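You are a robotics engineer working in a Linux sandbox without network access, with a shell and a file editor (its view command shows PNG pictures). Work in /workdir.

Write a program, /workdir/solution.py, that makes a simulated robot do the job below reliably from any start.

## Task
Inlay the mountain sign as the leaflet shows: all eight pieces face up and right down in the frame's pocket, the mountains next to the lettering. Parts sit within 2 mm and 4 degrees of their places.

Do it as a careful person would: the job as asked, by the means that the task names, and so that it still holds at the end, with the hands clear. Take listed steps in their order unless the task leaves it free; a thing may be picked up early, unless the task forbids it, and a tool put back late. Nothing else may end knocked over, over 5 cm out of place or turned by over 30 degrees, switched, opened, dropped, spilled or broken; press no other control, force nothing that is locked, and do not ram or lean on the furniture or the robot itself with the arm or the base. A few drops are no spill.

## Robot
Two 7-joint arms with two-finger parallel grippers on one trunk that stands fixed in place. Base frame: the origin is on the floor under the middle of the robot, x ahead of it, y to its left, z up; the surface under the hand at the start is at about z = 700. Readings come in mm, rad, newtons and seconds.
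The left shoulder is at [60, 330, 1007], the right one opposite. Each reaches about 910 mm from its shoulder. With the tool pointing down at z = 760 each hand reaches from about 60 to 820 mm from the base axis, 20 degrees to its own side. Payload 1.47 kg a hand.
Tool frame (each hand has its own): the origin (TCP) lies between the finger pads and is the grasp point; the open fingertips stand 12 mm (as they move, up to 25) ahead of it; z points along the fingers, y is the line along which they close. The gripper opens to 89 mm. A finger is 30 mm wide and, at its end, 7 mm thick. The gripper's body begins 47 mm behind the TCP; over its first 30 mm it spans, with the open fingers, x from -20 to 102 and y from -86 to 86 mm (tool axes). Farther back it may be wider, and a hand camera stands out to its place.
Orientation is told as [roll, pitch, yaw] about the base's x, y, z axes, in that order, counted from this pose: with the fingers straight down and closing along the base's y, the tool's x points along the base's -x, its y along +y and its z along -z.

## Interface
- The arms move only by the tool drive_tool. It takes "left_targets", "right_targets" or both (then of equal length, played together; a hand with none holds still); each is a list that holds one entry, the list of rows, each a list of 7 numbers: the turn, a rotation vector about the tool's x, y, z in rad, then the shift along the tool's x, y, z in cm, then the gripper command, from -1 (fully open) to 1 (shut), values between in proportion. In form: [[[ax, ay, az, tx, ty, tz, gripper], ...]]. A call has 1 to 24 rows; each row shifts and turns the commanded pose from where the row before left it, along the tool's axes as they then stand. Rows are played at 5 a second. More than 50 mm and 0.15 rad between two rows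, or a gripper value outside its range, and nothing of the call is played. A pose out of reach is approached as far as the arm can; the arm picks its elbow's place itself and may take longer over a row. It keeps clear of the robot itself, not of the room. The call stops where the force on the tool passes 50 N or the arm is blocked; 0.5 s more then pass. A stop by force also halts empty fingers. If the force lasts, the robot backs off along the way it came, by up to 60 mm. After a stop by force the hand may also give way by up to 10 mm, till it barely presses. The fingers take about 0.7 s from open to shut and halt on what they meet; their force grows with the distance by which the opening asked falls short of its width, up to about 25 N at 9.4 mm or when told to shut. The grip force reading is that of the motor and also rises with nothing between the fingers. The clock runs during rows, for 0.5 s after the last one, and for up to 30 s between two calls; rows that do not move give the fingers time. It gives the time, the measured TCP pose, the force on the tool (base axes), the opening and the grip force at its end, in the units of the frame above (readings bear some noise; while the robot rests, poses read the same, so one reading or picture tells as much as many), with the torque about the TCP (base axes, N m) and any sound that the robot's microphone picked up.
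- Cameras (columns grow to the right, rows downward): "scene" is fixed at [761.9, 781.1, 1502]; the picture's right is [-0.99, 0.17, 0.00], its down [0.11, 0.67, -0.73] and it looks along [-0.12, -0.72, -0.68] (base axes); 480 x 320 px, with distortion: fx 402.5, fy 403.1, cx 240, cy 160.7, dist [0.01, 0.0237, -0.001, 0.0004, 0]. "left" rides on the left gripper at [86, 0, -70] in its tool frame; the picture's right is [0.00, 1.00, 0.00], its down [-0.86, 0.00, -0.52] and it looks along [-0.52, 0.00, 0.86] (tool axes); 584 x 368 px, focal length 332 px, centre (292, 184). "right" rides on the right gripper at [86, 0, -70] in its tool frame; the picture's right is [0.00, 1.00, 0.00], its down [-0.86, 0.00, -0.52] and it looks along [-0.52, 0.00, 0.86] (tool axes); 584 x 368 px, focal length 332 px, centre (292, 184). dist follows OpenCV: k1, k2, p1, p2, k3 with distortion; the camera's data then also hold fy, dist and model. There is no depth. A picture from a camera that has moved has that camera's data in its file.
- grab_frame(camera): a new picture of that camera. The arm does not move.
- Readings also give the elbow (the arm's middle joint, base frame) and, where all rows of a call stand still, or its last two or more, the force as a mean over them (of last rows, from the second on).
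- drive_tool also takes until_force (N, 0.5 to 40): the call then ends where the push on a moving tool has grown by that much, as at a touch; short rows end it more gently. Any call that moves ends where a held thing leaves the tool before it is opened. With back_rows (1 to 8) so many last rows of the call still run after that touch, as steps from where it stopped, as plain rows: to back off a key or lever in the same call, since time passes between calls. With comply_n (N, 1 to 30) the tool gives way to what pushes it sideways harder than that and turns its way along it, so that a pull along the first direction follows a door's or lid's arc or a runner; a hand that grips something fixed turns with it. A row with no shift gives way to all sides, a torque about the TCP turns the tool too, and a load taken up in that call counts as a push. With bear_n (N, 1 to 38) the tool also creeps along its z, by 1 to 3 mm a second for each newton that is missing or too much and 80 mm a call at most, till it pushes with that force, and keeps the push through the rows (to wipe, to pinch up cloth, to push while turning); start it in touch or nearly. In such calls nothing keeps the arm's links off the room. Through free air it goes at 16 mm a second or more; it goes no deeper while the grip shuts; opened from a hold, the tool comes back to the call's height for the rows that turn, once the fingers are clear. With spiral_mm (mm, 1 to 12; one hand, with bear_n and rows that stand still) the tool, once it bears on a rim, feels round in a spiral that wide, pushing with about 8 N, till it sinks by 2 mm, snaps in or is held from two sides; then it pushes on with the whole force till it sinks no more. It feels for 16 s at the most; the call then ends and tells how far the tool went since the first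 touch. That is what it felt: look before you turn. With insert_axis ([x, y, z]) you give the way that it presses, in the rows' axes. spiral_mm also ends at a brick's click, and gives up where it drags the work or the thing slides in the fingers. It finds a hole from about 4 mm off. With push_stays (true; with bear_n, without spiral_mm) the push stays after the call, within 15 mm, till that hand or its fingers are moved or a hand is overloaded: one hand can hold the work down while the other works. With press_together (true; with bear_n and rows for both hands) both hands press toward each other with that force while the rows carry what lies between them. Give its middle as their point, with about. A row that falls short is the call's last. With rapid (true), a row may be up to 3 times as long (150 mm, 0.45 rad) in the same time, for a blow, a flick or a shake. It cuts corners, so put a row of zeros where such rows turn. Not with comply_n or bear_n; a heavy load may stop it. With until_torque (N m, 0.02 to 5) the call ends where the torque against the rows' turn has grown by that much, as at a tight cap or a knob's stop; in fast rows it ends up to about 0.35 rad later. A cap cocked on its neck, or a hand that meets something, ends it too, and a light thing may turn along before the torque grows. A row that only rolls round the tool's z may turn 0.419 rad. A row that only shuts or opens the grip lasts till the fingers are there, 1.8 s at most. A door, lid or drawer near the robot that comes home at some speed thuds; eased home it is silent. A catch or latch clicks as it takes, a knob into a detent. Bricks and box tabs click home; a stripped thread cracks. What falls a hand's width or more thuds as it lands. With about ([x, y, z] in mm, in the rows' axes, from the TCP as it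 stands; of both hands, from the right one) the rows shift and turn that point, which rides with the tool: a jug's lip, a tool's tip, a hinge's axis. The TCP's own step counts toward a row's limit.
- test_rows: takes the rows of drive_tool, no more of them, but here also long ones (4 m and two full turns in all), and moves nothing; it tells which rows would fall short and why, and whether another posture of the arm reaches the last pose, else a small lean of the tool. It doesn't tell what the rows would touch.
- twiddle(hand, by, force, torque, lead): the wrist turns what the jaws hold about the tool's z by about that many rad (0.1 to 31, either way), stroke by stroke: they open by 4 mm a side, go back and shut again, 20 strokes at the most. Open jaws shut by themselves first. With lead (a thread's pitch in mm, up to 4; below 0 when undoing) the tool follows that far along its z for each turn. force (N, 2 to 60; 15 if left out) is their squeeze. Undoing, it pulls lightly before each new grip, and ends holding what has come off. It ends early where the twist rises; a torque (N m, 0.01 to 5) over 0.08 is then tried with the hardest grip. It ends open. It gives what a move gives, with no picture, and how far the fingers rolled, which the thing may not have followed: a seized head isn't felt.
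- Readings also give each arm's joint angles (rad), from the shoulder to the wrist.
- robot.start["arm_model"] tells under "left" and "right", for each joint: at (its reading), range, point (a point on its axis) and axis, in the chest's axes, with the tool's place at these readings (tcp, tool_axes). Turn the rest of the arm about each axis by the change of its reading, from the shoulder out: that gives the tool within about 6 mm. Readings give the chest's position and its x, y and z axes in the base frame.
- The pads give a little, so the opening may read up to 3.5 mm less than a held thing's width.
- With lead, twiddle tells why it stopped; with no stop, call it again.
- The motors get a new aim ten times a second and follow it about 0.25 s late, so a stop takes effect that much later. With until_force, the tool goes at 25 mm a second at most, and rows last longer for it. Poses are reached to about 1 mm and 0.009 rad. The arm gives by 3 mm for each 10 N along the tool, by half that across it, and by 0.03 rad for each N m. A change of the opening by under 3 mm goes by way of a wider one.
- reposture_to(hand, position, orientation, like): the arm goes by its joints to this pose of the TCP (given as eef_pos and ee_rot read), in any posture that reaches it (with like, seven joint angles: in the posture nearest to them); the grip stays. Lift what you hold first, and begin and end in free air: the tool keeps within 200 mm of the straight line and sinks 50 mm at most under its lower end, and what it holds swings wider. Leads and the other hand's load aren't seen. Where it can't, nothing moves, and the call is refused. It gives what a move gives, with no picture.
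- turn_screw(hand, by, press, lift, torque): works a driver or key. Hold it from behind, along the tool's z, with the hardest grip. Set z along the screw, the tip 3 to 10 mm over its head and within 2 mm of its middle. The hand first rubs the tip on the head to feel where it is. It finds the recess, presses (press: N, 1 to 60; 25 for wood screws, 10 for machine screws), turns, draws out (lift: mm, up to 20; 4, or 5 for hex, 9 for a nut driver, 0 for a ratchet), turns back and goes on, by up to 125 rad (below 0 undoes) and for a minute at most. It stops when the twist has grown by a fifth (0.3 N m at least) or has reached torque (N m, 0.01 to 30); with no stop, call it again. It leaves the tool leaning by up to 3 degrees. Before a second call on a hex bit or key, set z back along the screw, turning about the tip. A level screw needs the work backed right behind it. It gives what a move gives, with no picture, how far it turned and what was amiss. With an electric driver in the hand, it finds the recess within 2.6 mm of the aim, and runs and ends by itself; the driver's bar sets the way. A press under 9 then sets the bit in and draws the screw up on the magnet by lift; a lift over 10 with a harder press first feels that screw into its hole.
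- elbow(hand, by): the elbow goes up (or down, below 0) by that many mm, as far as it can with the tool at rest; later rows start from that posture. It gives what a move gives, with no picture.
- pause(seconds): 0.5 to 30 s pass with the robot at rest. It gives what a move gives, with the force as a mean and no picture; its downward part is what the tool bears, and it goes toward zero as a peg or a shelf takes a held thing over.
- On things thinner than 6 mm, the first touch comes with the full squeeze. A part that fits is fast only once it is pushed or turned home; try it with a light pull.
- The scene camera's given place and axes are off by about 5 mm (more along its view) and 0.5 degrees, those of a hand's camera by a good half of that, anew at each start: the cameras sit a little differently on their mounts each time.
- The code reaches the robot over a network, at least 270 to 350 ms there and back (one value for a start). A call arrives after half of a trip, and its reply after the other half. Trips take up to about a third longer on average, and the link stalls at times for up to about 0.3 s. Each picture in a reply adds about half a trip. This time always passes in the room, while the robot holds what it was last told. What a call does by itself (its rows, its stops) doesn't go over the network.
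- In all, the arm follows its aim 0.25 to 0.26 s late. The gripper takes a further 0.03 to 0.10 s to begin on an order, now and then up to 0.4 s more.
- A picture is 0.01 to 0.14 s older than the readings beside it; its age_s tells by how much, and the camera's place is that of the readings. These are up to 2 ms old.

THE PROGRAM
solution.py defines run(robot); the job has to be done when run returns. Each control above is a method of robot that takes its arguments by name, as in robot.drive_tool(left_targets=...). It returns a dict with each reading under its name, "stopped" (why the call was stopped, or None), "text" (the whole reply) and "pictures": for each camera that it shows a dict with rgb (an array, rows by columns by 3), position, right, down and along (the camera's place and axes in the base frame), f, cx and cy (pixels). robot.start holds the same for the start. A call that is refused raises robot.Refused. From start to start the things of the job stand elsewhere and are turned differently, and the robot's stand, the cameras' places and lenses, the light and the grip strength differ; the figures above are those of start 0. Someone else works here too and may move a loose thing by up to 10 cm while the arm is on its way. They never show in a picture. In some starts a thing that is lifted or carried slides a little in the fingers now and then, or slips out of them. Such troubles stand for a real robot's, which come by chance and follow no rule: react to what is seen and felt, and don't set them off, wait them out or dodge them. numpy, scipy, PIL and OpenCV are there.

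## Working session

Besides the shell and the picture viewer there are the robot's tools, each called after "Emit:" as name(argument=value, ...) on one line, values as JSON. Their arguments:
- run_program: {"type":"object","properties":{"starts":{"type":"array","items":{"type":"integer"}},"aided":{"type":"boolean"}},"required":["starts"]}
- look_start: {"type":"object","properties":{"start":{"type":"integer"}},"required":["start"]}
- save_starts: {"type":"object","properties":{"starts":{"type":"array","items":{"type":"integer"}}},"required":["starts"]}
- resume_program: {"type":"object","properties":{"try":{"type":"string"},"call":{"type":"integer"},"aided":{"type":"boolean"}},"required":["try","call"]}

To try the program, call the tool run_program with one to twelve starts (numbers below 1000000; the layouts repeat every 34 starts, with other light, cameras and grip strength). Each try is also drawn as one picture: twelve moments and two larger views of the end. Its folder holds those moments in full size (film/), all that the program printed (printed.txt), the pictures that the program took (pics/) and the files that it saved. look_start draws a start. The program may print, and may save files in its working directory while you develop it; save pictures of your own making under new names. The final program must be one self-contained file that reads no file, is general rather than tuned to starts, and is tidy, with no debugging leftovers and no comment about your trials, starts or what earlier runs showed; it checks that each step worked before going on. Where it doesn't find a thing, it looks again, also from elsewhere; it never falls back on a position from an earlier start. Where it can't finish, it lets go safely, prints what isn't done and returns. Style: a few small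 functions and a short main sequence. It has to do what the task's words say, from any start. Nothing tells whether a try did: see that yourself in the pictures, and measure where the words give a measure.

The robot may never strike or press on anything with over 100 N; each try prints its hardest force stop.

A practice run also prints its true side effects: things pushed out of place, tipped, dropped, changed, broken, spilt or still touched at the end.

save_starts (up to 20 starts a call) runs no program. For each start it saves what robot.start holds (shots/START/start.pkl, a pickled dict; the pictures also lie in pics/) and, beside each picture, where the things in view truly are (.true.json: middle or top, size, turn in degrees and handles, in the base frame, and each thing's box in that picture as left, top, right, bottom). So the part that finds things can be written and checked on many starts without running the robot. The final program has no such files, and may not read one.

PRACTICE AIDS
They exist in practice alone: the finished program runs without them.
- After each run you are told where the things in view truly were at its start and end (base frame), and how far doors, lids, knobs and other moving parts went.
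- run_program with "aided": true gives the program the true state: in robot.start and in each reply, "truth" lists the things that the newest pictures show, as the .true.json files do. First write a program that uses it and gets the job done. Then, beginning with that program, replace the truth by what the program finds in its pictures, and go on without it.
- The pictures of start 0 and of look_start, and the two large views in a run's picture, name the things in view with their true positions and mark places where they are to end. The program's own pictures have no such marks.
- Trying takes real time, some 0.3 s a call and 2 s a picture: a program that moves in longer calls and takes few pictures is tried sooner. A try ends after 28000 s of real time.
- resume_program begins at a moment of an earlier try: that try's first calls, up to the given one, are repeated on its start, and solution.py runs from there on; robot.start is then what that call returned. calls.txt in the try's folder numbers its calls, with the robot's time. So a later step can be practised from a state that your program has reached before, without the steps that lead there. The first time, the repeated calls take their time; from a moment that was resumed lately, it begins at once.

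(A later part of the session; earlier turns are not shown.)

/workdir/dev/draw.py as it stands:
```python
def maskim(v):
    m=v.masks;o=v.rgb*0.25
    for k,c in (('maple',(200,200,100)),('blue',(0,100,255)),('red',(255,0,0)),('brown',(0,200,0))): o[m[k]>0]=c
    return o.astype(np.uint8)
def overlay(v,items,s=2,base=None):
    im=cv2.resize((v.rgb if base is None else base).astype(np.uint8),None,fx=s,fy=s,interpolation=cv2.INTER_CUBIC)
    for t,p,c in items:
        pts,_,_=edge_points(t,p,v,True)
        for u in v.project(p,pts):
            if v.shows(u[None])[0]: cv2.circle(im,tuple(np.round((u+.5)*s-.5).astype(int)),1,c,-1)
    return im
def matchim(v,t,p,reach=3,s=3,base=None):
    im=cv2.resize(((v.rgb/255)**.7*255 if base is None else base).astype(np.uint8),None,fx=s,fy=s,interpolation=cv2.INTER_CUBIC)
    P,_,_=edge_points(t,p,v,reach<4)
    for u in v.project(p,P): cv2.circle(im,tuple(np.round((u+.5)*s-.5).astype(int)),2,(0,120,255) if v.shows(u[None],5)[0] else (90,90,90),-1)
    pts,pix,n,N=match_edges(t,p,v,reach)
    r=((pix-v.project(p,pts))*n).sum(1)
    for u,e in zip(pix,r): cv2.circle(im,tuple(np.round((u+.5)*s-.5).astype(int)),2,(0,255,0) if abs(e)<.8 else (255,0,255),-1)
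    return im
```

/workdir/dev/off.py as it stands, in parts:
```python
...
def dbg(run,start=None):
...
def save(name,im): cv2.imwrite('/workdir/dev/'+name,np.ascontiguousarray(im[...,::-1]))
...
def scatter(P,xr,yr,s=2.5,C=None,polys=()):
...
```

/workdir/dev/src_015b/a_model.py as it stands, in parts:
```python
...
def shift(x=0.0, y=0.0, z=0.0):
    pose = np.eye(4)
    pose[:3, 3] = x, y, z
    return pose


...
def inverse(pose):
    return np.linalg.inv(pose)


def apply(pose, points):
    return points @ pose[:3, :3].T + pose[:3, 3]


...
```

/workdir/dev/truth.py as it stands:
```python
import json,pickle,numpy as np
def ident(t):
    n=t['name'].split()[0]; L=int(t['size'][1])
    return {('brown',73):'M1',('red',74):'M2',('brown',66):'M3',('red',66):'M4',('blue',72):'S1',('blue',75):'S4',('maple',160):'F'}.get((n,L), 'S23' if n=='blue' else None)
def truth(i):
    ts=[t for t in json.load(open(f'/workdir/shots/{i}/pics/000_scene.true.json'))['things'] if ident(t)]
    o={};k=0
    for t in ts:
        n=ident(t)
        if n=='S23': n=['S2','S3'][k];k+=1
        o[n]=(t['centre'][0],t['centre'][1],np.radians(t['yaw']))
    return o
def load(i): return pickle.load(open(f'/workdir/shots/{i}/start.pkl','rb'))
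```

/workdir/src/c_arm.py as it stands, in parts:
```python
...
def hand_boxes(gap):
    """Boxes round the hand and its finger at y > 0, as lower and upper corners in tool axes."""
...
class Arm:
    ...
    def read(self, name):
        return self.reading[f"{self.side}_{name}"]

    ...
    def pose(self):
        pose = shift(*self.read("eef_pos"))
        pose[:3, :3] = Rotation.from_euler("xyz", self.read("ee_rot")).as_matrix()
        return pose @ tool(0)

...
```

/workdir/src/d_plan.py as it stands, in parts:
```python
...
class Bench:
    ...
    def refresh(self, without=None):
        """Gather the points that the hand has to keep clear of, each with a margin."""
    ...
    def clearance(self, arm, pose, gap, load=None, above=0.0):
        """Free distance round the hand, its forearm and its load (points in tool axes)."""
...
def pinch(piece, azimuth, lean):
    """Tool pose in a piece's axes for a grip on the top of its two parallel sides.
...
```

Emit:
run_program(starts=[17,22,2,5,6,7])

```text
start 17: the program ran to its end; ended at 729 s after 390 calls; force stops 0; side effects: none; picture: runs/016_start17/film.png
truly, at the start (base frame, mm): maple sign frame middle [647.0, -112.0, 710.0], turned -133.0 degrees; brown mountain piece middle [560.0, -246.0, 712.0], turned -108.0 degrees; blue sky piece middle [455.0, -144.0, 709.0], turned -110.0 degrees; red mountain piece middle [631.0, 91.0, 712.0], turned -145.0 degrees; blue sky piece middle [717.0, 187.0, 709.0], turned -114.0 degrees; brown mountain piece middle [477.0, -29.0, 712.0], turned -121.0 degrees; blue sky piece middle [763.0, 18.0, 709.0], turned -132.0 degrees; red mountain piece middle [851.0, -50.0, 712.0], turned -146.0 degrees; blue sky piece middle [562.0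, 0.0, 709.0], turned -146.0 degrees; cast cap lifter middle [816.0, 147.0, 711.0], turned -121.0 degrees
truly, at the end (base frame, mm): maple sign frame middle [644.0, -111.0, 710.0], turned -133.0 degrees; brown mountain piece middle [680.0, -62.0, 725.0], turned -133.0 degrees; blue sky piece middle [704.0, -85.0, 722.0], turned -133.0 degrees; red mountain piece middle [653.0, -91.0, 725.0], turned -133.0 degrees; blue sky piece middle [681.0, -118.0, 722.0], turned -133.0 degrees; brown mountain piece middle [622.0, -119.0, 725.0], turned -133.0 degrees; blue sky piece middle [654.0, -147.0, 722.0], turned -133.0 degrees; red mountain piece middle [595.0, -148.0, 725.0], turned -133.0 degrees; blue sky piece middle [622.0, -172.0, 722.0], turned -133.0 degrees
-0.1> -0.22 [0.20 0.60 0.60] False
[356 665s] touched -0.41 [0.70 0.10 0.50] stopped in row 13 (right hand): the force on the tool changed by as mu
[357 668s] PLAN blue sky piece 4 right 0.00 39.70 57.70 <-2.1 9.5 36.6 az 90.0 z 0.00,0.00> None
[359 671s]   at right <571.3 -14.3 795.6 az -55.8 z 0.00,-0.00> stretch 526 roll -1.61/-1.45
[360 671s]   track blue sky piece 4 [0.84] <0.8 0.9 0.0 yaw 0.1 tilt 0.0,0.0>
[366 682s] gripped 39.60 39.70 <0.2 -0.0 -0.7 yaw 0.2 tilt -0.3,0.2> [-0.10 0.00 0.30]
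[368 684s]   watch blue sky piece 4 0.81 <1.3 -1.0 0.1 yaw 0.0 tilt 0.0,0.9>
[369 688s]   at right <633.6 -190.6 781.4 az -42.9 z -0.02,0.02> stretch 518 roll -2.18/-1.99
[370 688s]   watch blue sky piece 4 0.78 <0.0 -0.3 0.0 yaw 0.0 tilt -0.0,-0.1>
[370 688s]   track frame [0.92] <0.0 0.1 0.0 yaw -0.0 tilt 0.0,0.0>
[373 692s]   watch blue sky piece 4 0.90 <-0.0 0.0 0.1 yaw 0.0 tilt -0.0,0.5>
[373 692s]   track frame [0.95] <-0.1 -0.2 0.0 yaw 0.0 tilt -0.0,-0.0>
[375 696s] aimed <-0.3 -0.4 2.3 yaw -0.1 tilt -0.2,0.2> 4.25 [-0.40 -0.10 0.40] False
[376 698s] entered <-0.7 -0.3 -2.3 yaw 0.0 tilt -0.3,0.2> -0.35 [-1.60 -0.90 4.70] False
[377 700s] rested <-0.7 -0.2 -2.3 yaw 0.0 tilt -0.3,0.2> -0.35 [-0.50 1.40 2.50] False
[381 708s] touched -0.41 [0.20 0.20 0.00] stopped in row 12 (right hand): the force on the tool changed by as mu
[384 713s]   at right <595.0 -58.8 888.7 az -44.8 z 0.01,0.00> stretch 538 roll -1.89/-1.74
[385 713s] frame [0.77] <643.0 -111.8 699.7 yaw -132.8 tilt -0.0,-0.0>
[385 713s] inspect brown mountain piece 1 0.59 0.90 <-0.5 -0.3 0.0 yaw 0.2 tilt -0.0,0.0>
[385 713s] inspect red mountain piece 2 0.78 0.91 <-0.6 -0.3 -0.0 yaw -0.3 tilt 0.0,0.0>
[385 713s] inspect brown mountain piece 3 0.73 0.89 <0.4 -0.6 0.0 yaw 0.4 tilt -0.0,0.0>
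[385 713s] inspect red mountain piece 4 0.53 0.89 <0.6 -0.5 0.0 yaw -0.2 tilt 0.0,0.0>
[385 713s] inspect blue sky piece 1 0.62 0.76 <0.0 0.5 -0.0 yaw 0.2 tilt 0.0,-0.0>
[385 713s] inspect blue sky piece 2 0.60 0.83 <0.2 0.4 -0.0 yaw 3.8 tilt 0.0,-0.0>
[385 713s] inspect blue sky piece 3 0.64 0.84 <0.2 2.9 -0.0 yaw -0.4 tilt 0.0,-0.0>
[385 713s] inspect blue sky piece 4 0.68 0.82 <0.1 0.6 0.0 yaw 0.3 tilt 0.0,-0.0>
[386 717s]   at right <661.3 -154.7 771.3 az -65.2 z -0.00,-0.00> stretch 551 roll -1.72/-1.57
[387 720s] touched -0.31 [0.40 -0.60 0.30] stopped in row 11 (right hand): the force on the tool changed by as mu
[390 729s]   at right <308.6 -345.1 1037.9 az -90.1 z -0.00,-0.00> stretch 327 roll -1.63/-1.72

start 22: the program ran to its end; ended at 893 s after 473 calls; force stops 0; side effects: none; picture: runs/016_start22/film.png
truly, at the start (base frame, mm): maple sign frame middle [654.0, -32.0, 710.0], turned -135.0 degrees; brown mountain piece middle [489.0, -90.0, 712.0], turned -126.0 degrees; blue sky piece middle [443.0, -22.0, 709.0], turned 133.0 degrees; red mountain piece middle [660.0, 168.0, 712.0], turned -145.0 degrees; blue sky piece middle [732.0, 261.0, 709.0], turned -129.0 degrees; brown mountain piece middle [512.0, 63.0, 712.0], turned -138.0 degrees; blue sky piece middle [756.0, 106.0, 709.0], turned -137.0 degrees; red mountain piece middle [819.0, 45.0, 712.0], turned -150.0 degrees; blue sky piece middle [589.0, 114.0, 709.0], turned -126.0 degrees
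truly, at the end (base frame, mm): maple sign frame middle [654.0, -23.0, 710.0], turned -135.0 degrees; brown mountain piece middle [692.0, 24.0, 725.0], turned -135.0 degrees; blue sky piece middle [714.0, 2.0, 722.0], turned -135.0 degrees; red mountain piece middle [664.0, -4.0, 725.0], turned -135.0 degrees; blue sky piece middle [691.0, -32.0, 722.0], turned -135.0 degrees; brown mountain piece middle [633.0, -30.0, 725.0], turned -135.0 degrees; blue sky piece middle [664.0, -60.0, 722.0], turned -135.0 degrees; red mountain piece middle [604.0, -58.0, 725.0], turned -135.0 degrees; blue sky piece middle [629.0, -83.0, 722.0], turned -135.0 degrees
 [-0.90 -0.40 0.60] stopped in row 13 (left hand): the force on the tool changed by as muc
[440 830s]   at left <309.4 345.8 1039.8 az 170.1 z -0.00,-0.00> stretch 330 roll 0.24/0.04
[441 832s] PLAN blue sky piece 4 right 0.40 39.70 57.70 <-2.1 9.5 36.6 az 90.0 z 0.00,0.00> None
[443 837s]   at right <602.5 103.5 795.9 az -36.7 z -0.00,0.00> stretch 619 roll -1.83/-1.68
[444 837s]   track blue sky piece 4 [0.75 0.75] <2.5 0.3 0.0 yaw 0.3 tilt -0.0,0.0>
[450 848s] gripped 39.80 39.70 <1.2 -0.2 -0.2 yaw -0.2 tilt 0.3,0.1> [0.10 -0.20 -0.60]
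[452 850s]   watch blue sky piece 4 0.72 <0.6 -0.2 0.1 yaw 0.0 tilt 0.0,0.4>
[452 850s]   slid? 0.83 0.70 <0.5 -0.2 0.1 yaw 0.3 tilt 0.2,0.8>
[453 854s]   at right <641.5 -102.1 781.8 az -45.1 z -0.00,-0.00> stretch 551 roll -1.98/-1.79
[454 854s]   watch blue sky piece 4 0.73 <-0.0 -0.2 0.1 yaw 0.0 tilt 0.0,0.5>
[454 854s]   slid? 0.73 0.48 <-0.1 -0.3 0.2 yaw 0.2 tilt 0.0,0.7>
[454 854s]   track frame [0.90] <1.3 -2.0 0.0 yaw 0.5 tilt -0.0,-0.0>
[457 859s]   watch blue sky piece 4 0.80 <0.0 -0.1 0.1 yaw 0.1 tilt -0.0,0.2>
[457 859s]   track frame [1.00] <-0.1 0.0 -0.0 yaw -0.0 tilt -0.0,-0.0>
[459 862s] aimed <-0.5 -0.1 1.6 yaw -0.2 tilt 0.0,-0.3> 3.12 [-0.30 0.60 0.10] False
[460 865s] entered <-1.3 -0.8 -1.7 yaw -0.2 tilt -0.3,-0.2> -0.05 [-1.00 -0.30 3.60] False
[461 866s] rested <-0.4 -0.5 -1.4 yaw -0.1 tilt -0.1,-0.2> 0.24 [-0.70 1.80 0.60] False
[465 874s] touched -0.06 [-0.60 -0.50 0.60] stopped in row 12 (right hand): the force on the tool changed by as mu
[469 879s] frame [0.78] <653.2 -23.7 699.3 yaw -134.9 tilt 0.0,-0.0>
[469 879s] inspect brown mountain piece 1 0.51 0.90 <-0.5 -0.2 0.0 yaw -0.2 tilt -0.0,0.0>
[469 879s] inspect red mountain piece 2 0.62 0.90 <-0.8 -0.1 0.0 yaw -0.4 tilt -0.0,0.0>
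[469 879s] inspect brown mountain piece 3 0.73 0.90 <-0.2 -0.6 0.0 yaw -0.0 tilt -0.0,0.0>
[469 879s] inspect red mountain piece 4 0.41 0.89 <0.1 -0.5 0.0 yaw -1.0 tilt 0.0,0.0>
[469 879s] inspect blue sky piece 1 0.67 0.75 <-0.7 -0.2 0.0 yaw -0.3 tilt -0.0,-0.0>
[469 879s] inspect blue sky piece 2 0.55 0.84 <0.8 0.9 -0.0 yaw 2.6 tilt -0.0,-0.0>
[469 879s] inspect blue sky piece 3 0.57 0.86 <-0.3 1.5 -0.0 yaw -3.3 tilt -0.0,-0.0>
[469 879s] inspect blue sky piece 4 0.69 0.82 <0.1 0.6 -0.0 yaw 0.1 tilt -0.0,-0.0>
[471 886s] touched 0.04 [0.30 -0.60 0.40] stopped in row 12 (right hand): the force on the tool changed by as mu
[473 892s]   at right <310.2 -345.0 1040.3 az -110.0 z 0.00,0.00> stretch 330 roll -1.28/-1.33

start 2: the program ran to its end; ended at 913 s after 489 calls; force stops 0; side effects: none; picture: runs/016_start2/film.png
truly, at the start (base frame, mm): maple sign frame middle [618.0, -158.0, 710.0], turned -135.0 degrees; brown mountain piece middle [509.0, -276.0, 712.0], turned -171.0 degrees; blue sky piece middle [381.0, -151.0, 709.0], turned -158.0 degrees; red mountain piece middle [610.0, 96.0, 712.0], turned -144.0 degrees; blue sky piece middle [686.0, 167.0, 709.0], turned -130.0 degrees; brown mountain piece middle [501.0, -57.0, 712.0], turned 62.0 degrees; blue sky piece middle [702.0, -30.0, 709.0], turned -129.0 degrees; red mountain piece middle [827.0, -121.0, 712.0], turned -137.0 degrees; blue sky piece middle [589.0, 21.0, 709.0], turned -129.0 degrees; cast cap lifter middle [780.0, 112.0, 711.0], turned -121.0 degrees; cast cap lifter middle [872.0, 175.0, 711.0], turned -133.0 degrees
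truly, at the end (base frame, mm): maple sign frame middle [639.0, -174.0, 710.0], turned -135.0 degrees; brown mountain piece middle [677.0, -127.0, 725.0], turned -135.0 degrees; blue sky piece middle [700.0, -150.0, 722.0], turned -135.0 degrees; red mountain piece middle [649.0, -155.0, 725.0], turned -135.0 degrees; blue sky piece middle [677.0, -183.0, 722.0], turned -135.0 degrees; brown mountain piece middle [618.0, -180.0, 725.0], turned -135.0 degrees; blue sky piece middle [648.0, -211.0, 722.0], turned -135.0 degrees; red mountain piece middle [590.0, -208.0, 725.0], turned -135.0 degrees; blue sky piece middle [614.0, -233.0, 722.0], turned -135.0 degrees
truly, parts that move: sanding disc turns from 0 (shut) to 360 (open) degrees: 0 at the start, 0 to 0 on the way, 0 at the end
4 tilt 0.0,0.0>
[453 842s] gripped 39.40 39.70 <-0.2 -0.6 -0.6 yaw -0.1 tilt -0.2,-0.1> [0.40 -0.10 0.30]
[455 845s]   watch blue sky piece 4 0.75 <1.5 -0.9 0.0 yaw 0.0 tilt 0.0,0.6>
[456 849s]   at right <626.5 -254.6 785.2 az -44.8 z 0.04,-0.04> stretch 487 roll -2.16/-2.05
[457 849s]   watch blue sky piece 4 0.82 <-0.1 0.2 0.1 yaw 0.0 tilt -0.0,-0.4>
[457 849s]   track frame [0.92] <0.4 -2.1 -0.0 yaw -0.5 tilt -0.0,-0.0>
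[462 856s]   watch blue sky piece 4 0.83 <0.1 -0.2 -0.0 yaw -0.0 tilt 0.0,0.6>
[462 856s]   track frame [0.91] <0.0 0.1 0.0 yaw 0.1 tilt -0.0,-0.0>
[464 860s] aimed <-0.4 -0.1 1.6 yaw -0.1 tilt -0.1,0.2> 4.12 [0.80 -0.50 0.20] False
[465 862s] entered <0.3 -0.3 -0.6 yaw 0.0 tilt -0.0,0.2> 1.92 [-0.90 0.70 1.70] True
[467 864s]   watch blue sky piece 4 0.80 <0.0 0.1 -0.0 yaw 0.0 tilt 0.0,0.1>
[467 864s]   track frame [1.00] <0.0 -0.2 -0.0 yaw 0.0 tilt -0.0,-0.0>
[470 868s]   watch blue sky piece 4 0.83 <0.0 0.0 -0.0 yaw 0.0 tilt 0.0,0.1>
[470 868s]   track frame [0.96] <-0.1 0.4 0.0 yaw -0.0 tilt -0.0,-0.0>
[471 872s] aimed <-1.6 -1.0 1.6 yaw 0.0 tilt 0.2,-0.3> 4.27 [0.50 -2.20 1.10] False
[472 874s] entered <-1.2 -2.1 -2.9 yaw 0.1 tilt -0.0,-0.5> -0.19 [-1.50 -1.90 4.00] False
[473 876s] rested <-1.5 -1.4 -2.7 yaw 0.1 tilt -0.0,-0.7> -0.03 [-2.30 0.90 2.90] False
[477 884s] touched -0.19 [0.90 0.00 0.40] stopped in row 13 (right hand): the force on the tool changed by as mu
[481 889s] frame [0.79] <637.6 -175.2 699.5 yaw -135.1 tilt 0.0,-0.0>
[481 889s] inspect brown mountain piece 1 0.46 0.90 <-0.7 -0.2 0.0 yaw 0.7 tilt -0.0,0.0>
[481 889s] inspect red mountain piece 2 0.71 0.91 <-0.5 -0.3 0.0 yaw -0.0 tilt 0.0,0.0>
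[481 889s] inspect brown mountain piece 3 0.83 0.89 <-1.0 -0.6 0.0 yaw 0.1 tilt -0.0,0.0>
[481 889s] inspect red mountain piece 4 0.76 0.90 <-1.2 -0.4 0.0 yaw 0.1 tilt 0.0,0.0>
[481 889s] inspect blue sky piece 1 0.59 0.81 <-0.4 0.0 0.0 yaw -0.2 tilt -0.0,-0.0>
[481 889s] inspect blue sky piece 2 0.75 0.82 <-0.4 2.9 0.0 yaw 0.4 tilt -0.0,0.0>
[481 889s] inspect blue sky piece 3 0.75 0.83 <-0.6 -0.1 0.0 yaw 0.2 tilt -0.0,-0.0>
[481 889s] inspect blue sky piece 4 0.57 0.83 <-0.5 -0.4 0.0 yaw 0.4 tilt 0.0,-0.0>
[483 896s] touched 0.01 [0.00 -1.50 0.70] stopped in row 13 (right hand): the force on the tool changed by as mu
[486 904s] touched -0.29 [0.30 0.10 -0.20] stopped in row 12 (right hand): the force on the tool changed by as mu
[489 913s]   at right <309.3 -344.5 1039.0 az -90.2 z 0.00,0.00> stretch 328 roll -1.63/-1.67

start 5: the program ran to its end; ended at 479 s after 250 calls; force stops 0; side effects: none; picture: runs/016_start5/film.png
truly, at the start (base frame, mm): maple sign frame middle [614.0, -8.0, 710.0], turned -145.0 degrees; brown mountain piece middle [565.0, -171.0, 712.0], turned -133.0 degrees; blue sky piece middle [398.0, 27.0, 709.0], turned 66.0 degrees; red mountain piece middle [595.0, 207.0, 712.0], turned -131.0 degrees; blue sky piece middle [651.0, 271.0, 709.0], turned -90.0 degrees; brown mountain piece middle [466.0, 56.0, 712.0], turned -134.0 degrees; blue sky piece middle [709.0, 137.0, 709.0], turned -121.0 degrees; red mountain piece middle [835.0, 31.0, 712.0], turned -134.0 degrees; blue sky piece middle [509.0, 139.0, 709.0], turned -148.0 degrees
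truly, at the end (base frame, mm): maple sign frame middle [614.0, -8.0, 710.0], turned -145.0 degrees; brown mountain piece middle [565.0, -171.0, 712.0], turned -133.0 degrees; blue sky piece middle [398.0, 27.0, 709.0], turned 66.0 degrees; red mountain piece middle [595.0, 207.0, 712.0], turned -131.0 degrees; blue sky piece middle [651.0, 271.0, 709.0], turned -90.0 degrees; brown mountain piece middle [466.0, 56.0, 712.0], turned -134.0 degrees; blue sky piece middle [709.0, 137.0, 709.0], turned -121.0 degrees; red mountain piece middle [835.0, 31.0, 712.0], turned -134.0 degrees; blue sky piece middle [509.0, 139.0, 709.0], turned -148.0 degrees
45.0 tilt -0.0,0.0>
[217 411s]   at right <570.8 -146.3 897.4 az -120.1 z 0.10,0.17> stretch 450 roll -0.86/-0.93
[220 415s]   at right <499.1 -109.0 878.1 az -44.8 z 0.10,-0.10> stretch 421 roll -1.72/-1.73
[224 419s]     rank 2.79 0.87 <557.7 -166.7 699.4 yaw -132.7 tilt -0.0,0.0>
[224 419s]     rank 2.79 0.87 <557.7 -166.7 699.4 yaw -132.7 tilt -0.0,0.0>
[224 419s]     rank 2.79 0.87 <557.7 -166.7 699.4 yaw -132.7 tilt -0.0,0.0>
[224 419s]     rank 2.79 0.87 <557.7 -166.7 699.4 yaw -132.7 tilt -0.0,0.0>
[224 419s] located brown mountain piece 1 2.79 0.87 <557.7 -166.7 699.4 yaw -132.7 tilt -0.0,0.0> <196.2 111.8 -13.0 yaw 12.3 tilt 0.0,-0.0>
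[224 419s] PLAN brown mountain piece 1 right 0.50 39.70 51.70 <-2.6 -9.9 42.6 az 90.0 z 0.00,0.00> None
[227 431s]   track brown mountain piece 1 [0.95] <0.6 0.2 0.0 yaw -0.4 tilt -0.0,0.0>
Looking again: the fingers met something beside the brown mountain piece 1.
[232 442s]   at right <508.6 19.9 952.3 az -14.9 z -0.00,-0.00> stretch 530 roll -2.22/-2.22
[233 442s] frame [0.94 0.00 0.00] <616.4 -7.9 699.4 yaw -145.0 tilt -0.0,0.0>
[235 448s]   at right <569.0 -146.4 898.3 az -120.3 z 0.10,0.17> stretch 447 roll -0.86/-0.93
[238 453s]   at right <500.4 -108.4 879.0 az -45.2 z 0.11,-0.11> stretch 423 roll -1.71/-1.72
[242 456s]     rank 2.78 0.86 <557.4 -166.8 699.4 yaw -132.8 tilt -0.0,0.0>
[242 456s]     rank 2.78 0.86 <557.4 -166.8 699.4 yaw -132.8 tilt -0.0,0.0>
[242 456s]     rank 2.78 0.86 <557.4 -166.8 699.4 yaw -132.8 tilt -0.0,0.0>
[242 456s]     rank 2.78 0.86 <557.4 -166.8 699.4 yaw -132.8 tilt -0.0,0.0>
[242 456s] located brown mountain piece 1 2.78 0.86 <557.4 -166.8 699.4 yaw -132.8 tilt -0.0,0.0> <196.9 111.4 -13.0 yaw 12.1 tilt 0.0,-0.0>
[242 456s] PLAN brown mountain piece 1 right 0.50 39.70 51.70 <-2.6 -9.9 42.6 az 90.0 z 0.00,0.00> None
[245 466s]   track brown mountain piece 1 [0.95] <0.5 0.2 0.0 yaw -0.4 tilt -0.0,0.0>
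Looking again: the fingers met something beside the brown mountain piece 1.
Giving up: too many tries.
[249 478s]   at right <309.9 -346.3 1041.5 az -60.3 z -0.00,-0.00> stretch 332 roll -2.15/-1.91
Not done: the brown mountain piece 1 is not inlaid.
Not done: the red mountain piece 2 is not inlaid.
Not done: the brown mountain piece 3 is not inlaid.
Not done: the red mountain piece 4 is not inlaid.
Not done: the blue sky piece 1 is not inlaid.
Not done: the blue sky piece 2 is not inlaid.
Not done: the blue sky piece 3 is not inlaid.
Not done: the blue sky piece 4 is not inlaid.

start 6: the program ran to its end; ended at 810 s after 441 calls; force stops 0; side effects: none; picture: runs/016_start6/film.png
truly, at the start (base frame, mm): maple sign frame middle [624.0, -143.0, 710.0], turned -129.0 degrees; brown mountain piece middle [541.0, -279.0, 712.0], turned -131.0 degrees; blue sky piece middle [433.0, -128.0, 709.0], turned 150.0 degrees; red mountain piece middle [611.0, 57.0, 712.0], turned -133.0 degrees; blue sky piece middle [662.0, 161.0, 709.0], turned -121.0 degrees; brown mountain piece middle [484.0, -38.0, 712.0], turned -159.0 degrees; blue sky piece middle [710.0, 11.0, 709.0], turned -130.0 degrees; red mountain piece middle [831.0, -138.0, 712.0], turned -153.0 degrees; blue sky piece middle [545.0, 5.0, 709.0], turned -135.0 degrees; cast cap lifter middle [780.0, 112.0, 711.0], turned -121.0 degrees
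truly, at the end (base frame, mm): maple sign frame middle [646.0, -118.0, 710.0], turned -129.0 degrees; brown mountain piece middle [679.0, -68.0, 725.0], turned -129.0 degrees; blue sky piece middle [704.0, -88.0, 722.0], turned -129.0 degrees; red mountain piece middle [654.0, -98.0, 725.0], turned -129.0 degrees; blue sky piece middle [684.0, -123.0, 722.0], turned -129.0 degrees; brown mountain piece middle [626.0, -127.0, 725.0], turned -129.0 degrees; blue sky piece middle [659.0, -154.0, 722.0], turned -130.0 degrees; red mountain piece middle [600.0, -157.0, 725.0], turned -129.0 degrees; blue sky piece middle [627.0, -179.0, 722.0], turned -130.0 degrees
truly, parts that move: sanding disc turns from 0 (shut) to 360 (open) degrees: 0 at the start, 0 to 0 on the way, 0 at the end
0 2.60] False
[401 738s] rested <-0.2 -0.8 -1.6 yaw -0.1 tilt -0.2,-0.1> 0.13 [1.70 0.50 1.40] False
[405 745s] touched -0.10 [0.00 -1.20 0.60] stopped in row 12 (right hand): the force on the tool changed by as mu
[406 747s] PLAN blue sky piece 4 right 0.00 39.70 57.70 <-2.1 9.5 36.6 az 90.0 z 0.00,0.00> None
[408 750s]   at right <556.4 -6.2 797.0 az -45.3 z -0.00,0.00> stretch 518 roll -1.78/-1.64
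[409 750s]   track blue sky piece 4 [0.93] <0.1 0.7 0.0 yaw 0.2 tilt 0.0,0.0>
[415 761s] gripped 39.60 39.70 <-0.6 0.2 -0.1 yaw -0.2 tilt -0.3,-0.1> [-0.50 0.80 -0.20]
[417 764s]   watch blue sky piece 4 0.86 <-0.6 0.9 0.1 yaw 0.1 tilt 0.0,0.5>
[418 768s]   at right <640.3 -197.0 782.4 az -39.2 z -0.01,0.01> stretch 522 roll -2.25/-2.12
[419 768s]   watch blue sky piece 4 0.88 <0.0 -0.2 0.1 yaw 0.0 tilt -0.0,0.4>
[419 768s]   track frame [0.94] <-0.1 -0.6 0.0 yaw -0.0 tilt -0.0,-0.0>
[423 773s]   watch blue sky piece 4 0.77 <-0.0 0.0 0.0 yaw 0.1 tilt 0.0,0.2>
[423 773s]   track frame [1.00] <-0.1 0.5 0.0 yaw -0.0 tilt -0.0,-0.0>
[426 778s] aimed <-0.9 -0.2 1.9 yaw 0.1 tilt 0.0,-0.2> 3.12 [-0.50 -2.30 1.50] False
[427 780s] entered <-0.8 -0.4 -1.2 yaw -0.1 tilt -0.0,-0.0> 0.05 [0.70 -2.80 0.40] False
[428 781s] rested <-0.5 -0.6 -1.1 yaw -0.1 tilt -0.0,-0.3> 0.09 [0.40 -1.30 1.70] False
[432 789s] touched -0.30 [-0.10 -0.30 1.40] stopped in row 13 (right hand): the force on the tool changed by as mu
[436 794s] frame [0.76 0.00] <645.8 -116.8 699.4 yaw -129.3 tilt 0.0,-0.0>
[436 794s] inspect brown mountain piece 1 0.76 0.91 <-0.2 -0.3 0.0 yaw -0.3 tilt -0.0,0.0>
[436 794s] inspect red mountain piece 2 0.52 0.91 <-0.6 -0.2 0.0 yaw -0.2 tilt -0.0,0.0>
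[436 794s] inspect brown mountain piece 3 0.83 0.91 <-1.1 -0.7 0.0 yaw -0.0 tilt -0.0,0.0>
[436 794s] inspect red mountain piece 4 0.70 0.90 <-0.7 -0.4 0.0 yaw -0.4 tilt 0.0,0.0>
[436 794s] inspect blue sky piece 1 0.65 0.79 <-0.4 0.3 0.0 yaw -0.3 tilt -0.0,-0.0>
[436 794s] inspect blue sky piece 2 0.52 0.83 <-1.4 3.5 -0.0 yaw -0.5 tilt -0.0,-0.0>
[436 794s] inspect blue sky piece 3 0.67 0.83 <-0.3 0.6 0.0 yaw -1.0 tilt 0.0,-0.0>
[436 794s] inspect blue sky piece 4 0.67 0.83 <-0.3 -0.4 -0.0 yaw -0.3 tilt -0.0,-0.0>
[437 798s]   at right <693.7 -131.3 771.6 az -39.1 z -0.00,-0.01> stretch 589 roll -2.15/-2.02
[438 801s] touched -0.30 [-1.10 -0.40 -0.50] stopped in row 12 (right hand): the force on the tool changed by as mu
[441 810s]   at right <309.1 -343.0 1039.9 az -70.0 z 0.00,-0.00> stretch 329 roll -1.97/-2.04

start 7: the program ran to its end; ended at 740 s after 385 calls; force stops 0; side effects: none; picture: runs/016_start7/film.png
truly, at the start (base frame, mm): maple sign frame middle [631.0, -83.0, 710.0], turned -124.0 degrees; brown mountain piece middle [550.0, -231.0, 712.0], turned -130.0 degrees; blue sky piece middle [387.0, -62.0, 709.0], turned -136.0 degrees; red mountain piece middle [614.0, 134.0, 712.0], turned -154.0 degrees; blue sky piece middle [661.0, 201.0, 709.0], turned -127.0 degrees; brown mountain piece middle [466.0, -24.0, 712.0], turned -135.0 degrees; blue sky piece middle [708.0, 99.0, 709.0], turned -125.0 degrees; red mountain piece middle [777.0, 30.0, 712.0], turned -122.0 degrees; blue sky piece middle [547.0, 62.0, 709.0], turned -160.0 degrees
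truly, at the end (base frame, mm): maple sign frame middle [631.0, -82.0, 710.0], turned -124.0 degrees; brown mountain piece middle [660.0, -29.0, 725.0], turned -124.0 degrees; blue sky piece middle [686.0, -46.0, 722.0], turned -124.0 degrees; red mountain piece middle [637.0, -61.0, 725.0], turned -124.0 degrees; blue sky piece middle [670.0, -83.0, 722.0], turned -124.0 degrees; brown mountain piece middle [612.0, -92.0, 725.0], turned -124.0 degrees; blue sky piece middle [647.0, -116.0, 722.0], turned -124.0 degrees; red mountain piece middle [589.0, -125.0, 725.0], turned -124.0 degrees; blue sky piece middle [617.0, -144.0, 722.0], turned -124.0 degrees
] entered <0.3 -1.1 -2.1 yaw -0.2 tilt 0.1,0.3> 0.08 [1.20 -0.80 1.30] False
[350 671s] rested <0.3 -1.1 -2.2 yaw -0.2 tilt 0.1,0.1> 0.00 [1.20 0.30 1.20] True
[354 679s] touched -0.21 [-0.40 -0.70 0.60] stopped in row 13 (left hand): the force on the tool changed by as muc
[356 686s]   at left <305.2 343.7 1040.3 az -169.7 z 0.00,0.00> stretch 327 roll -0.12/-0.23
[356 686s] PLAN blue sky piece 4 right 0.40 39.70 57.70 <-2.1 9.5 36.6 az 90.0 z 0.00,0.00> None
[358 692s]   at right <554.5 45.1 796.0 az -69.7 z -0.00,-0.00> stretch 548 roll -1.28/-1.29
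[359 692s]   track blue sky piece 4 [1.00] <-0.4 -0.7 0.0 yaw -0.3 tilt 0.0,0.0>
[363 701s] gripped 39.50 39.70 <-0.2 -0.2 -0.2 yaw -0.1 tilt -0.1,-0.0> [-0.60 -0.20 0.60]
[365 703s]   watch blue sky piece 4 0.68 <-0.0 1.4 -0.0 yaw 0.0 tilt 0.0,-0.1>
[365 703s]   slid? 0.78 2.00 <0.1 2.0 -0.8 yaw 0.4 tilt 0.1,1.4>
[366 707s]   at right <629.8 -161.0 781.4 az -34.4 z 0.01,0.00> stretch 517 roll -2.25/-2.22
[367 707s]   watch blue sky piece 4 0.90 <-0.1 -0.1 0.1 yaw 0.0 tilt 0.0,0.5>
[367 707s]   track frame [0.97] <-1.0 -0.3 0.0 yaw 0.1 tilt 0.0,0.0>
[370 712s]   watch blue sky piece 4 0.78 <0.0 -0.1 0.0 yaw 0.0 tilt 0.0,0.3>
[370 712s]   track frame [1.00] <0.0 0.6 0.0 yaw -0.0 tilt -0.0,-0.0>
[374 718s] aimed <-0.2 -0.8 2.7 yaw -0.2 tilt 0.3,-0.3> 4.34 [0.80 -2.90 -0.70] False
[375 720s] entered <-0.5 -1.1 -1.5 yaw -0.1 tilt 0.3,-0.3> 0.14 [0.80 -0.60 0.10] True
[376 722s] rested <-0.4 -1.0 -0.7 yaw -0.2 tilt 0.3,-0.3> 0.94 [-1.20 -0.90 -0.30] False
[380 730s] touched -0.20 [0.40 0.00 0.60] stopped in row 13 (right hand): the force on the tool changed by as mu
[384 735s] frame [0.77] <632.0 -81.7 699.5 yaw -124.3 tilt 0.0,-0.0>
[384 735s] inspect brown mountain piece 1 0.74 0.90 <-0.2 -0.4 0.0 yaw 0.1 tilt -0.0,0.0>
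[384 735s] inspect red mountain piece 2 0.75 0.91 <-0.6 -0.3 0.0 yaw -0.3 tilt -0.0,0.0>
[384 735s] inspect brown mountain piece 3 0.87 0.89 <-1.1 -0.7 0.0 yaw -0.1 tilt -0.0,0.0>
[384 735s] inspect red mountain piece 4 0.63 0.89 <-0.9 -0.6 0.0 yaw -0.6 tilt 0.0,0.0>
[384 735s] inspect blue sky piece 1 0.63 0.75 <-0.5 -0.6 0.0 yaw -0.1 tilt -0.0,-0.0>
[384 735s] inspect blue sky piece 2 0.57 0.84 <0.4 0.8 -0.0 yaw 3.6 tilt -0.0,-0.0>
[384 735s] inspect blue sky piece 3 0.71 0.80 <-0.4 -0.6 0.0 yaw -0.3 tilt 0.0,-0.0>
[384 735s] inspect blue sky piece 4 0.57 0.80 <-0.5 -1.0 -0.0 yaw -0.3 tilt -0.0,-0.0>
[385 740s]   at right <310.2 -346.3 1040.3 az -70.2 z -0.00,0.00> stretch 331 roll -1.98/-1.90
```

```bash
cd /workdir; sed -n 1,45p runs/016_start5/printed.txt | cut -c1-200; sed -n 78,92p runs/016_start5/calls.txt | cut -c1-420; ls runs/016_start5 runs/016_start5/film | head -40
```

```text
[2 0s] frame [0.86 0.00 0.00 0.93 0.00 0.00] <617.8 -8.0 699.2 yaw -145.0 tilt 0.0,-0.0>
[3 5s]   at left <310.5 348.5 1039.7 az 50.2 z 0.00,0.00> stretch 330 roll 2.34/1.76
[17 23s]   at right <618.4 -13.3 1028.5 az -0.1 z 0.43,-0.00> stretch 529 roll -2.40/-2.37
[26 33s]   at right <416.6 96.3 1032.7 az -30.1 z 0.59,-0.34> stretch 527 roll -1.26/-1.22
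[36 49s]   at right <518.2 -308.3 1029.9 az 120.1 z -0.34,0.59> stretch 544 roll 0.81/0.68
[45 59s]   at right <517.6 -106.2 1029.1 az 90.1 z 0.00,0.68> stretch 442 roll 1.39/1.37
[54 69s]   at right <420.1 -308.3 1030.9 az 60.0 z 0.21,0.38> stretch 341 roll 1.77/1.92
[63 80s]   at right <616.8 -305.0 1030.2 az 90.1 z -0.01,-0.30> stretch 558 roll 1.79/1.78
[70 86s] frame [0.96 0.00 0.00 0.23 0.00 0.00 0.00 0.00 0.00 0.00 0.00 0.00 0.00 0.00 0.81 0.00 0.00 0.00 0.00 0.00 0.00] <618.3 -7.8 698.3 yaw -145.0 tilt -0.0,0.0>
[72 105s]   at right <631.3 -11.1 859.1 az 165.0 z 0.19,-0.06> stretch 553 roll 0.92/1.00
[75 110s]   at right <616.9 -67.0 848.4 az 90.0 z 0.00,0.15> stretch 531 roll 1.87/1.89
[79 113s] mount 0.93 <615.7 -7.9 699.6 yaw -145.0 tilt -0.0,0.0>
[81 120s] touched -0.18 [0.70 -0.80 0.70] stopped in row 14 (right hand): the force on the tool changed by as mu
[82 123s] calibrated right 0.93 <-0.2 -0.7 -2.2 yaw 0.1 tilt -0.1,0.2> <615.7 -7.9 699.4 yaw -145.0 tilt -0.0,0.0>
[82 123s] found blue sky piece 4 0.88 <513.0 130.8 699.4 yaw -147.7 tilt -0.0,-0.0>
[82 123s] found blue sky piece 3 0.87 <715.8 136.5 699.4 yaw -121.2 tilt -0.0,-0.0>
[82 123s] found blue sky piece 2 0.85 <658.5 268.5 699.4 yaw -90.3 tilt -0.0,0.0>
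[82 123s] found blue sky piece 1 0.85 <390.0 28.2 699.4 yaw 65.8 tilt -0.0,0.0>
[82 123s] found brown mountain piece 3 0.84 <463.2 58.1 699.4 yaw -134.0 tilt -0.0,0.0>
[82 123s] found red mountain piece 2 0.78 <593.2 212.4 699.4 yaw -129.7 tilt -0.0,0.0>
[82 123s] found red mountain piece 4 0.77 <833.4 38.0 699.4 yaw -134.0 tilt 0.0,-0.0>
Looking again: the brown mountain piece 1 has not been seen yet.
[85 143s]   at right <614.7 -117.5 954.8 az 89.8 z 0.00,0.00> stretch 553 roll 1.94/1.93
[86 143s] frame [0.95 0.00 0.00] <615.7 -8.0 699.4 yaw -145.0 tilt 0.0,0.0>
[88 149s]   at right <638.5 -13.4 896.4 az 165.2 z 0.20,-0.05> stretch 562 roll 0.90/0.95
[91 153s]   at right <616.3 -90.5 877.2 az 89.7 z -0.00,0.15> stretch 529 roll 1.84/1.84
[95 157s]     rank 2.68 0.93 <557.7 -168.0 699.4 yaw -132.8 tilt 0.0,-0.0>
[95 157s]     rank 2.68 0.93 <557.7 -168.0 699.4 yaw -132.8 tilt 0.0,-0.0>
[95 157s]     rank 1.43 0.39 <560.5 -148.3 713.8 yaw 3.8 tilt -10.1,31.7>
[95 157s]     rank 1.41 0.34 <561.9 -147.3 714.5 yaw -3.0 tilt -0.6,36.6>
[95 157s] located brown mountain piece 1 2.68 0.93 <557.7 -168.0 699.4 yaw -132.8 tilt 0.0,-0.0> <196.8 112.8 -13.0 yaw 12.1 tilt -0.0,-0.0>
[95 157s] found blue sky piece 4 0.96 <512.9 130.5 699.4 yaw -147.9 tilt -0.0,-0.0>
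[95 157s] found blue sky piece 2 0.89 <658.1 268.0 699.4 yaw -89.6 tilt -0.0,0.0>
[95 157s] found blue sky piece 3 0.88 <716.0 136.4 699.4 yaw -120.9 tilt -0.0,-0.0>
[95 157s] found blue sky piece 1 0.87 <389.9 28.1 699.4 yaw 65.6 tilt -0.0,0.0>
[95 157s] found red mountain piece 2 0.87 <592.6 212.5 699.4 yaw -130.3 tilt -0.0,-0.0>
[95 157s] found brown mountain piece 3 0.86 <463.0 58.2 699.4 yaw -134.8 tilt 0.0,0.0>
[95 157s] found red mountain piece 4 0.76 <833.2 38.0 699.4 yaw -134.3 tilt 0.0,0.0>
[95 157s] PLAN brown mountain piece 1 right 0.49 39.70 57.70 <-2.6 -9.9 42.6 az 90.0 z 0.00,0.00> None
[98 178s]   at right <552.1 -159.3 802.6 az -43.0 z 0.00,-0.01> stretch 447 roll -2.05/-1.77
[100 179s]   track brown mountain piece 1 [1.00] <-0.2 -0.8 0.0 yaw -0.4 tilt -0.0,0.0>
Looking again: the fingers met something beside the brown mountain piece 1.
[106 192s]   at right <519.6 48.4 957.0 az -30.3 z 0.00,0.01> stretch 554 roll -1.93/-1.81
[107 192s] frame [0.97 0.00 0.00] <615.7 -7.9 699.4 yaw -145.0 tilt -0.0,0.0>
[109 198s]   at right <570.0 -149.4 895.1 az -119.8 z 0.10,0.17> stretch 447 roll -0.88/-0.85
78 113.3 s drive_tool
79 113.7 s grab_frame
80 116.8 s drive_tool
81 120.5 s drive_tool
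82 122.8 s drive_tool
83 139.9 s drive_tool
84 140.3 s test_rows
85 143.3 s drive_tool
86 143.6 s grab_frame
87 145.0 s test_rows
88 148.7 s drive_tool
89 149.1 s grab_frame
90 149.7 s test_rows
91 153.4 s drive_tool
92 153.8 s grab_frame
runs/016_start5:
calls.txt
dbg.pkl
film
film.png
pics
printed.txt
solution.py

runs/016_start5/film:
00_0s.png
01_26s.png
02_46s.png
03_73s.png
04_102s.png
05_149s.png
06_179s.png
07_227s.png
08_271s.png
09_340s.png
10_402s.png
11_479s.png
```

View /workdir/runs/016_start5/film.png

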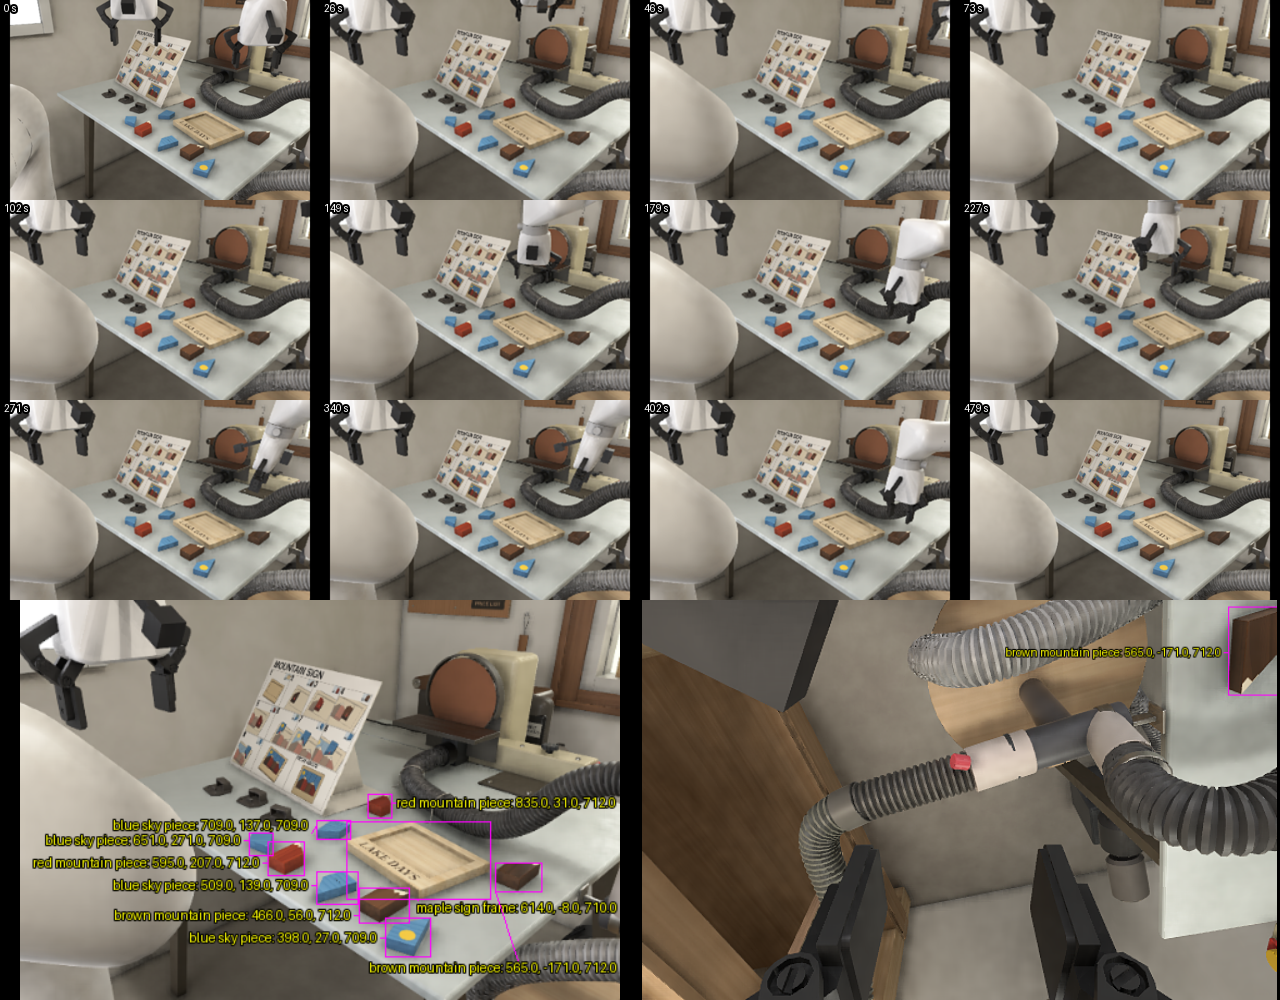

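```bash
cd /workdir; cat > dev/main_x3.py <<'EOF'
def run(robot):
    arm=Arm(robot,'right') if 'right' in robot.start['pictures'] else None
EOF
cat > dev/t13.py <<'EOF'
exec(open('/workdir/dev/off.py').read())
b,V,d=dbg('016_start5')
p=b.pieces[0]; arm=b.arms[1]
b.refresh(without=p)
g=pinch(p,np.pi/2,0); pose=p.pose@g
print(pose)
for back in (60,45,30,15,0): print(back,b.clearance(arm,pose@shift(z=-back),57.7))
L=apply(inverse(pose),b.others)
L=L[(np.abs(L)<[200,150,400]).all(1)]
boxes=hand_boxes(57.7)
def rect(bx,i,j,s=1): return (np.array([(bx[0,i],s*bx[0,j]),(bx[1,i],s*bx[0,j]),(bx[1,i],s*bx[1,j]),(bx[0,i],s*bx[1,j])]),(255,0,0))
C=cv2.applyColorMap(np.uint8(np.clip((L[:,1]+150)/300*255,0,255))[:,None],cv2.COLORMAP_JET)[:,0]
k=np.abs(L[:,1])<40
a=scatter(L[k][:,[0,2]]*[1,-1],(-150,200),(-50,300),2.2,C[k],[rect(x,0,2,-1) for x in boxes])
C=cv2.applyColorMap(np.uint8(np.clip((-L[:,2]+30)/250*255,0,255))[:,None],cv2.COLORMAP_JET)[:,0]
c=scatter(L[:,[0,1]],(-150,200),(-175,175),2.2,C,[rect(x,0,1,s) for x in boxes for s in (1,-1)])
v=[v for v in V if v.n==100][0]
im=np.zeros_like(a); im[:368,:584]=v.rgb
save('a.png',np.hstack([a,c,im]))
EOF
python3 dev/t13.py
```

```text
[[  -0.73    0.68    0.    551.79]
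 [   0.68    0.73   -0.   -158.62]
 [  -0.      0.     -1.    742.06]
 [   0.      0.      0.      1.  ]]
60 15.477622600197897
45 11.415089121741978
30 9.132350851519163
15 8.161097816522272
0 5.460630383112537
```

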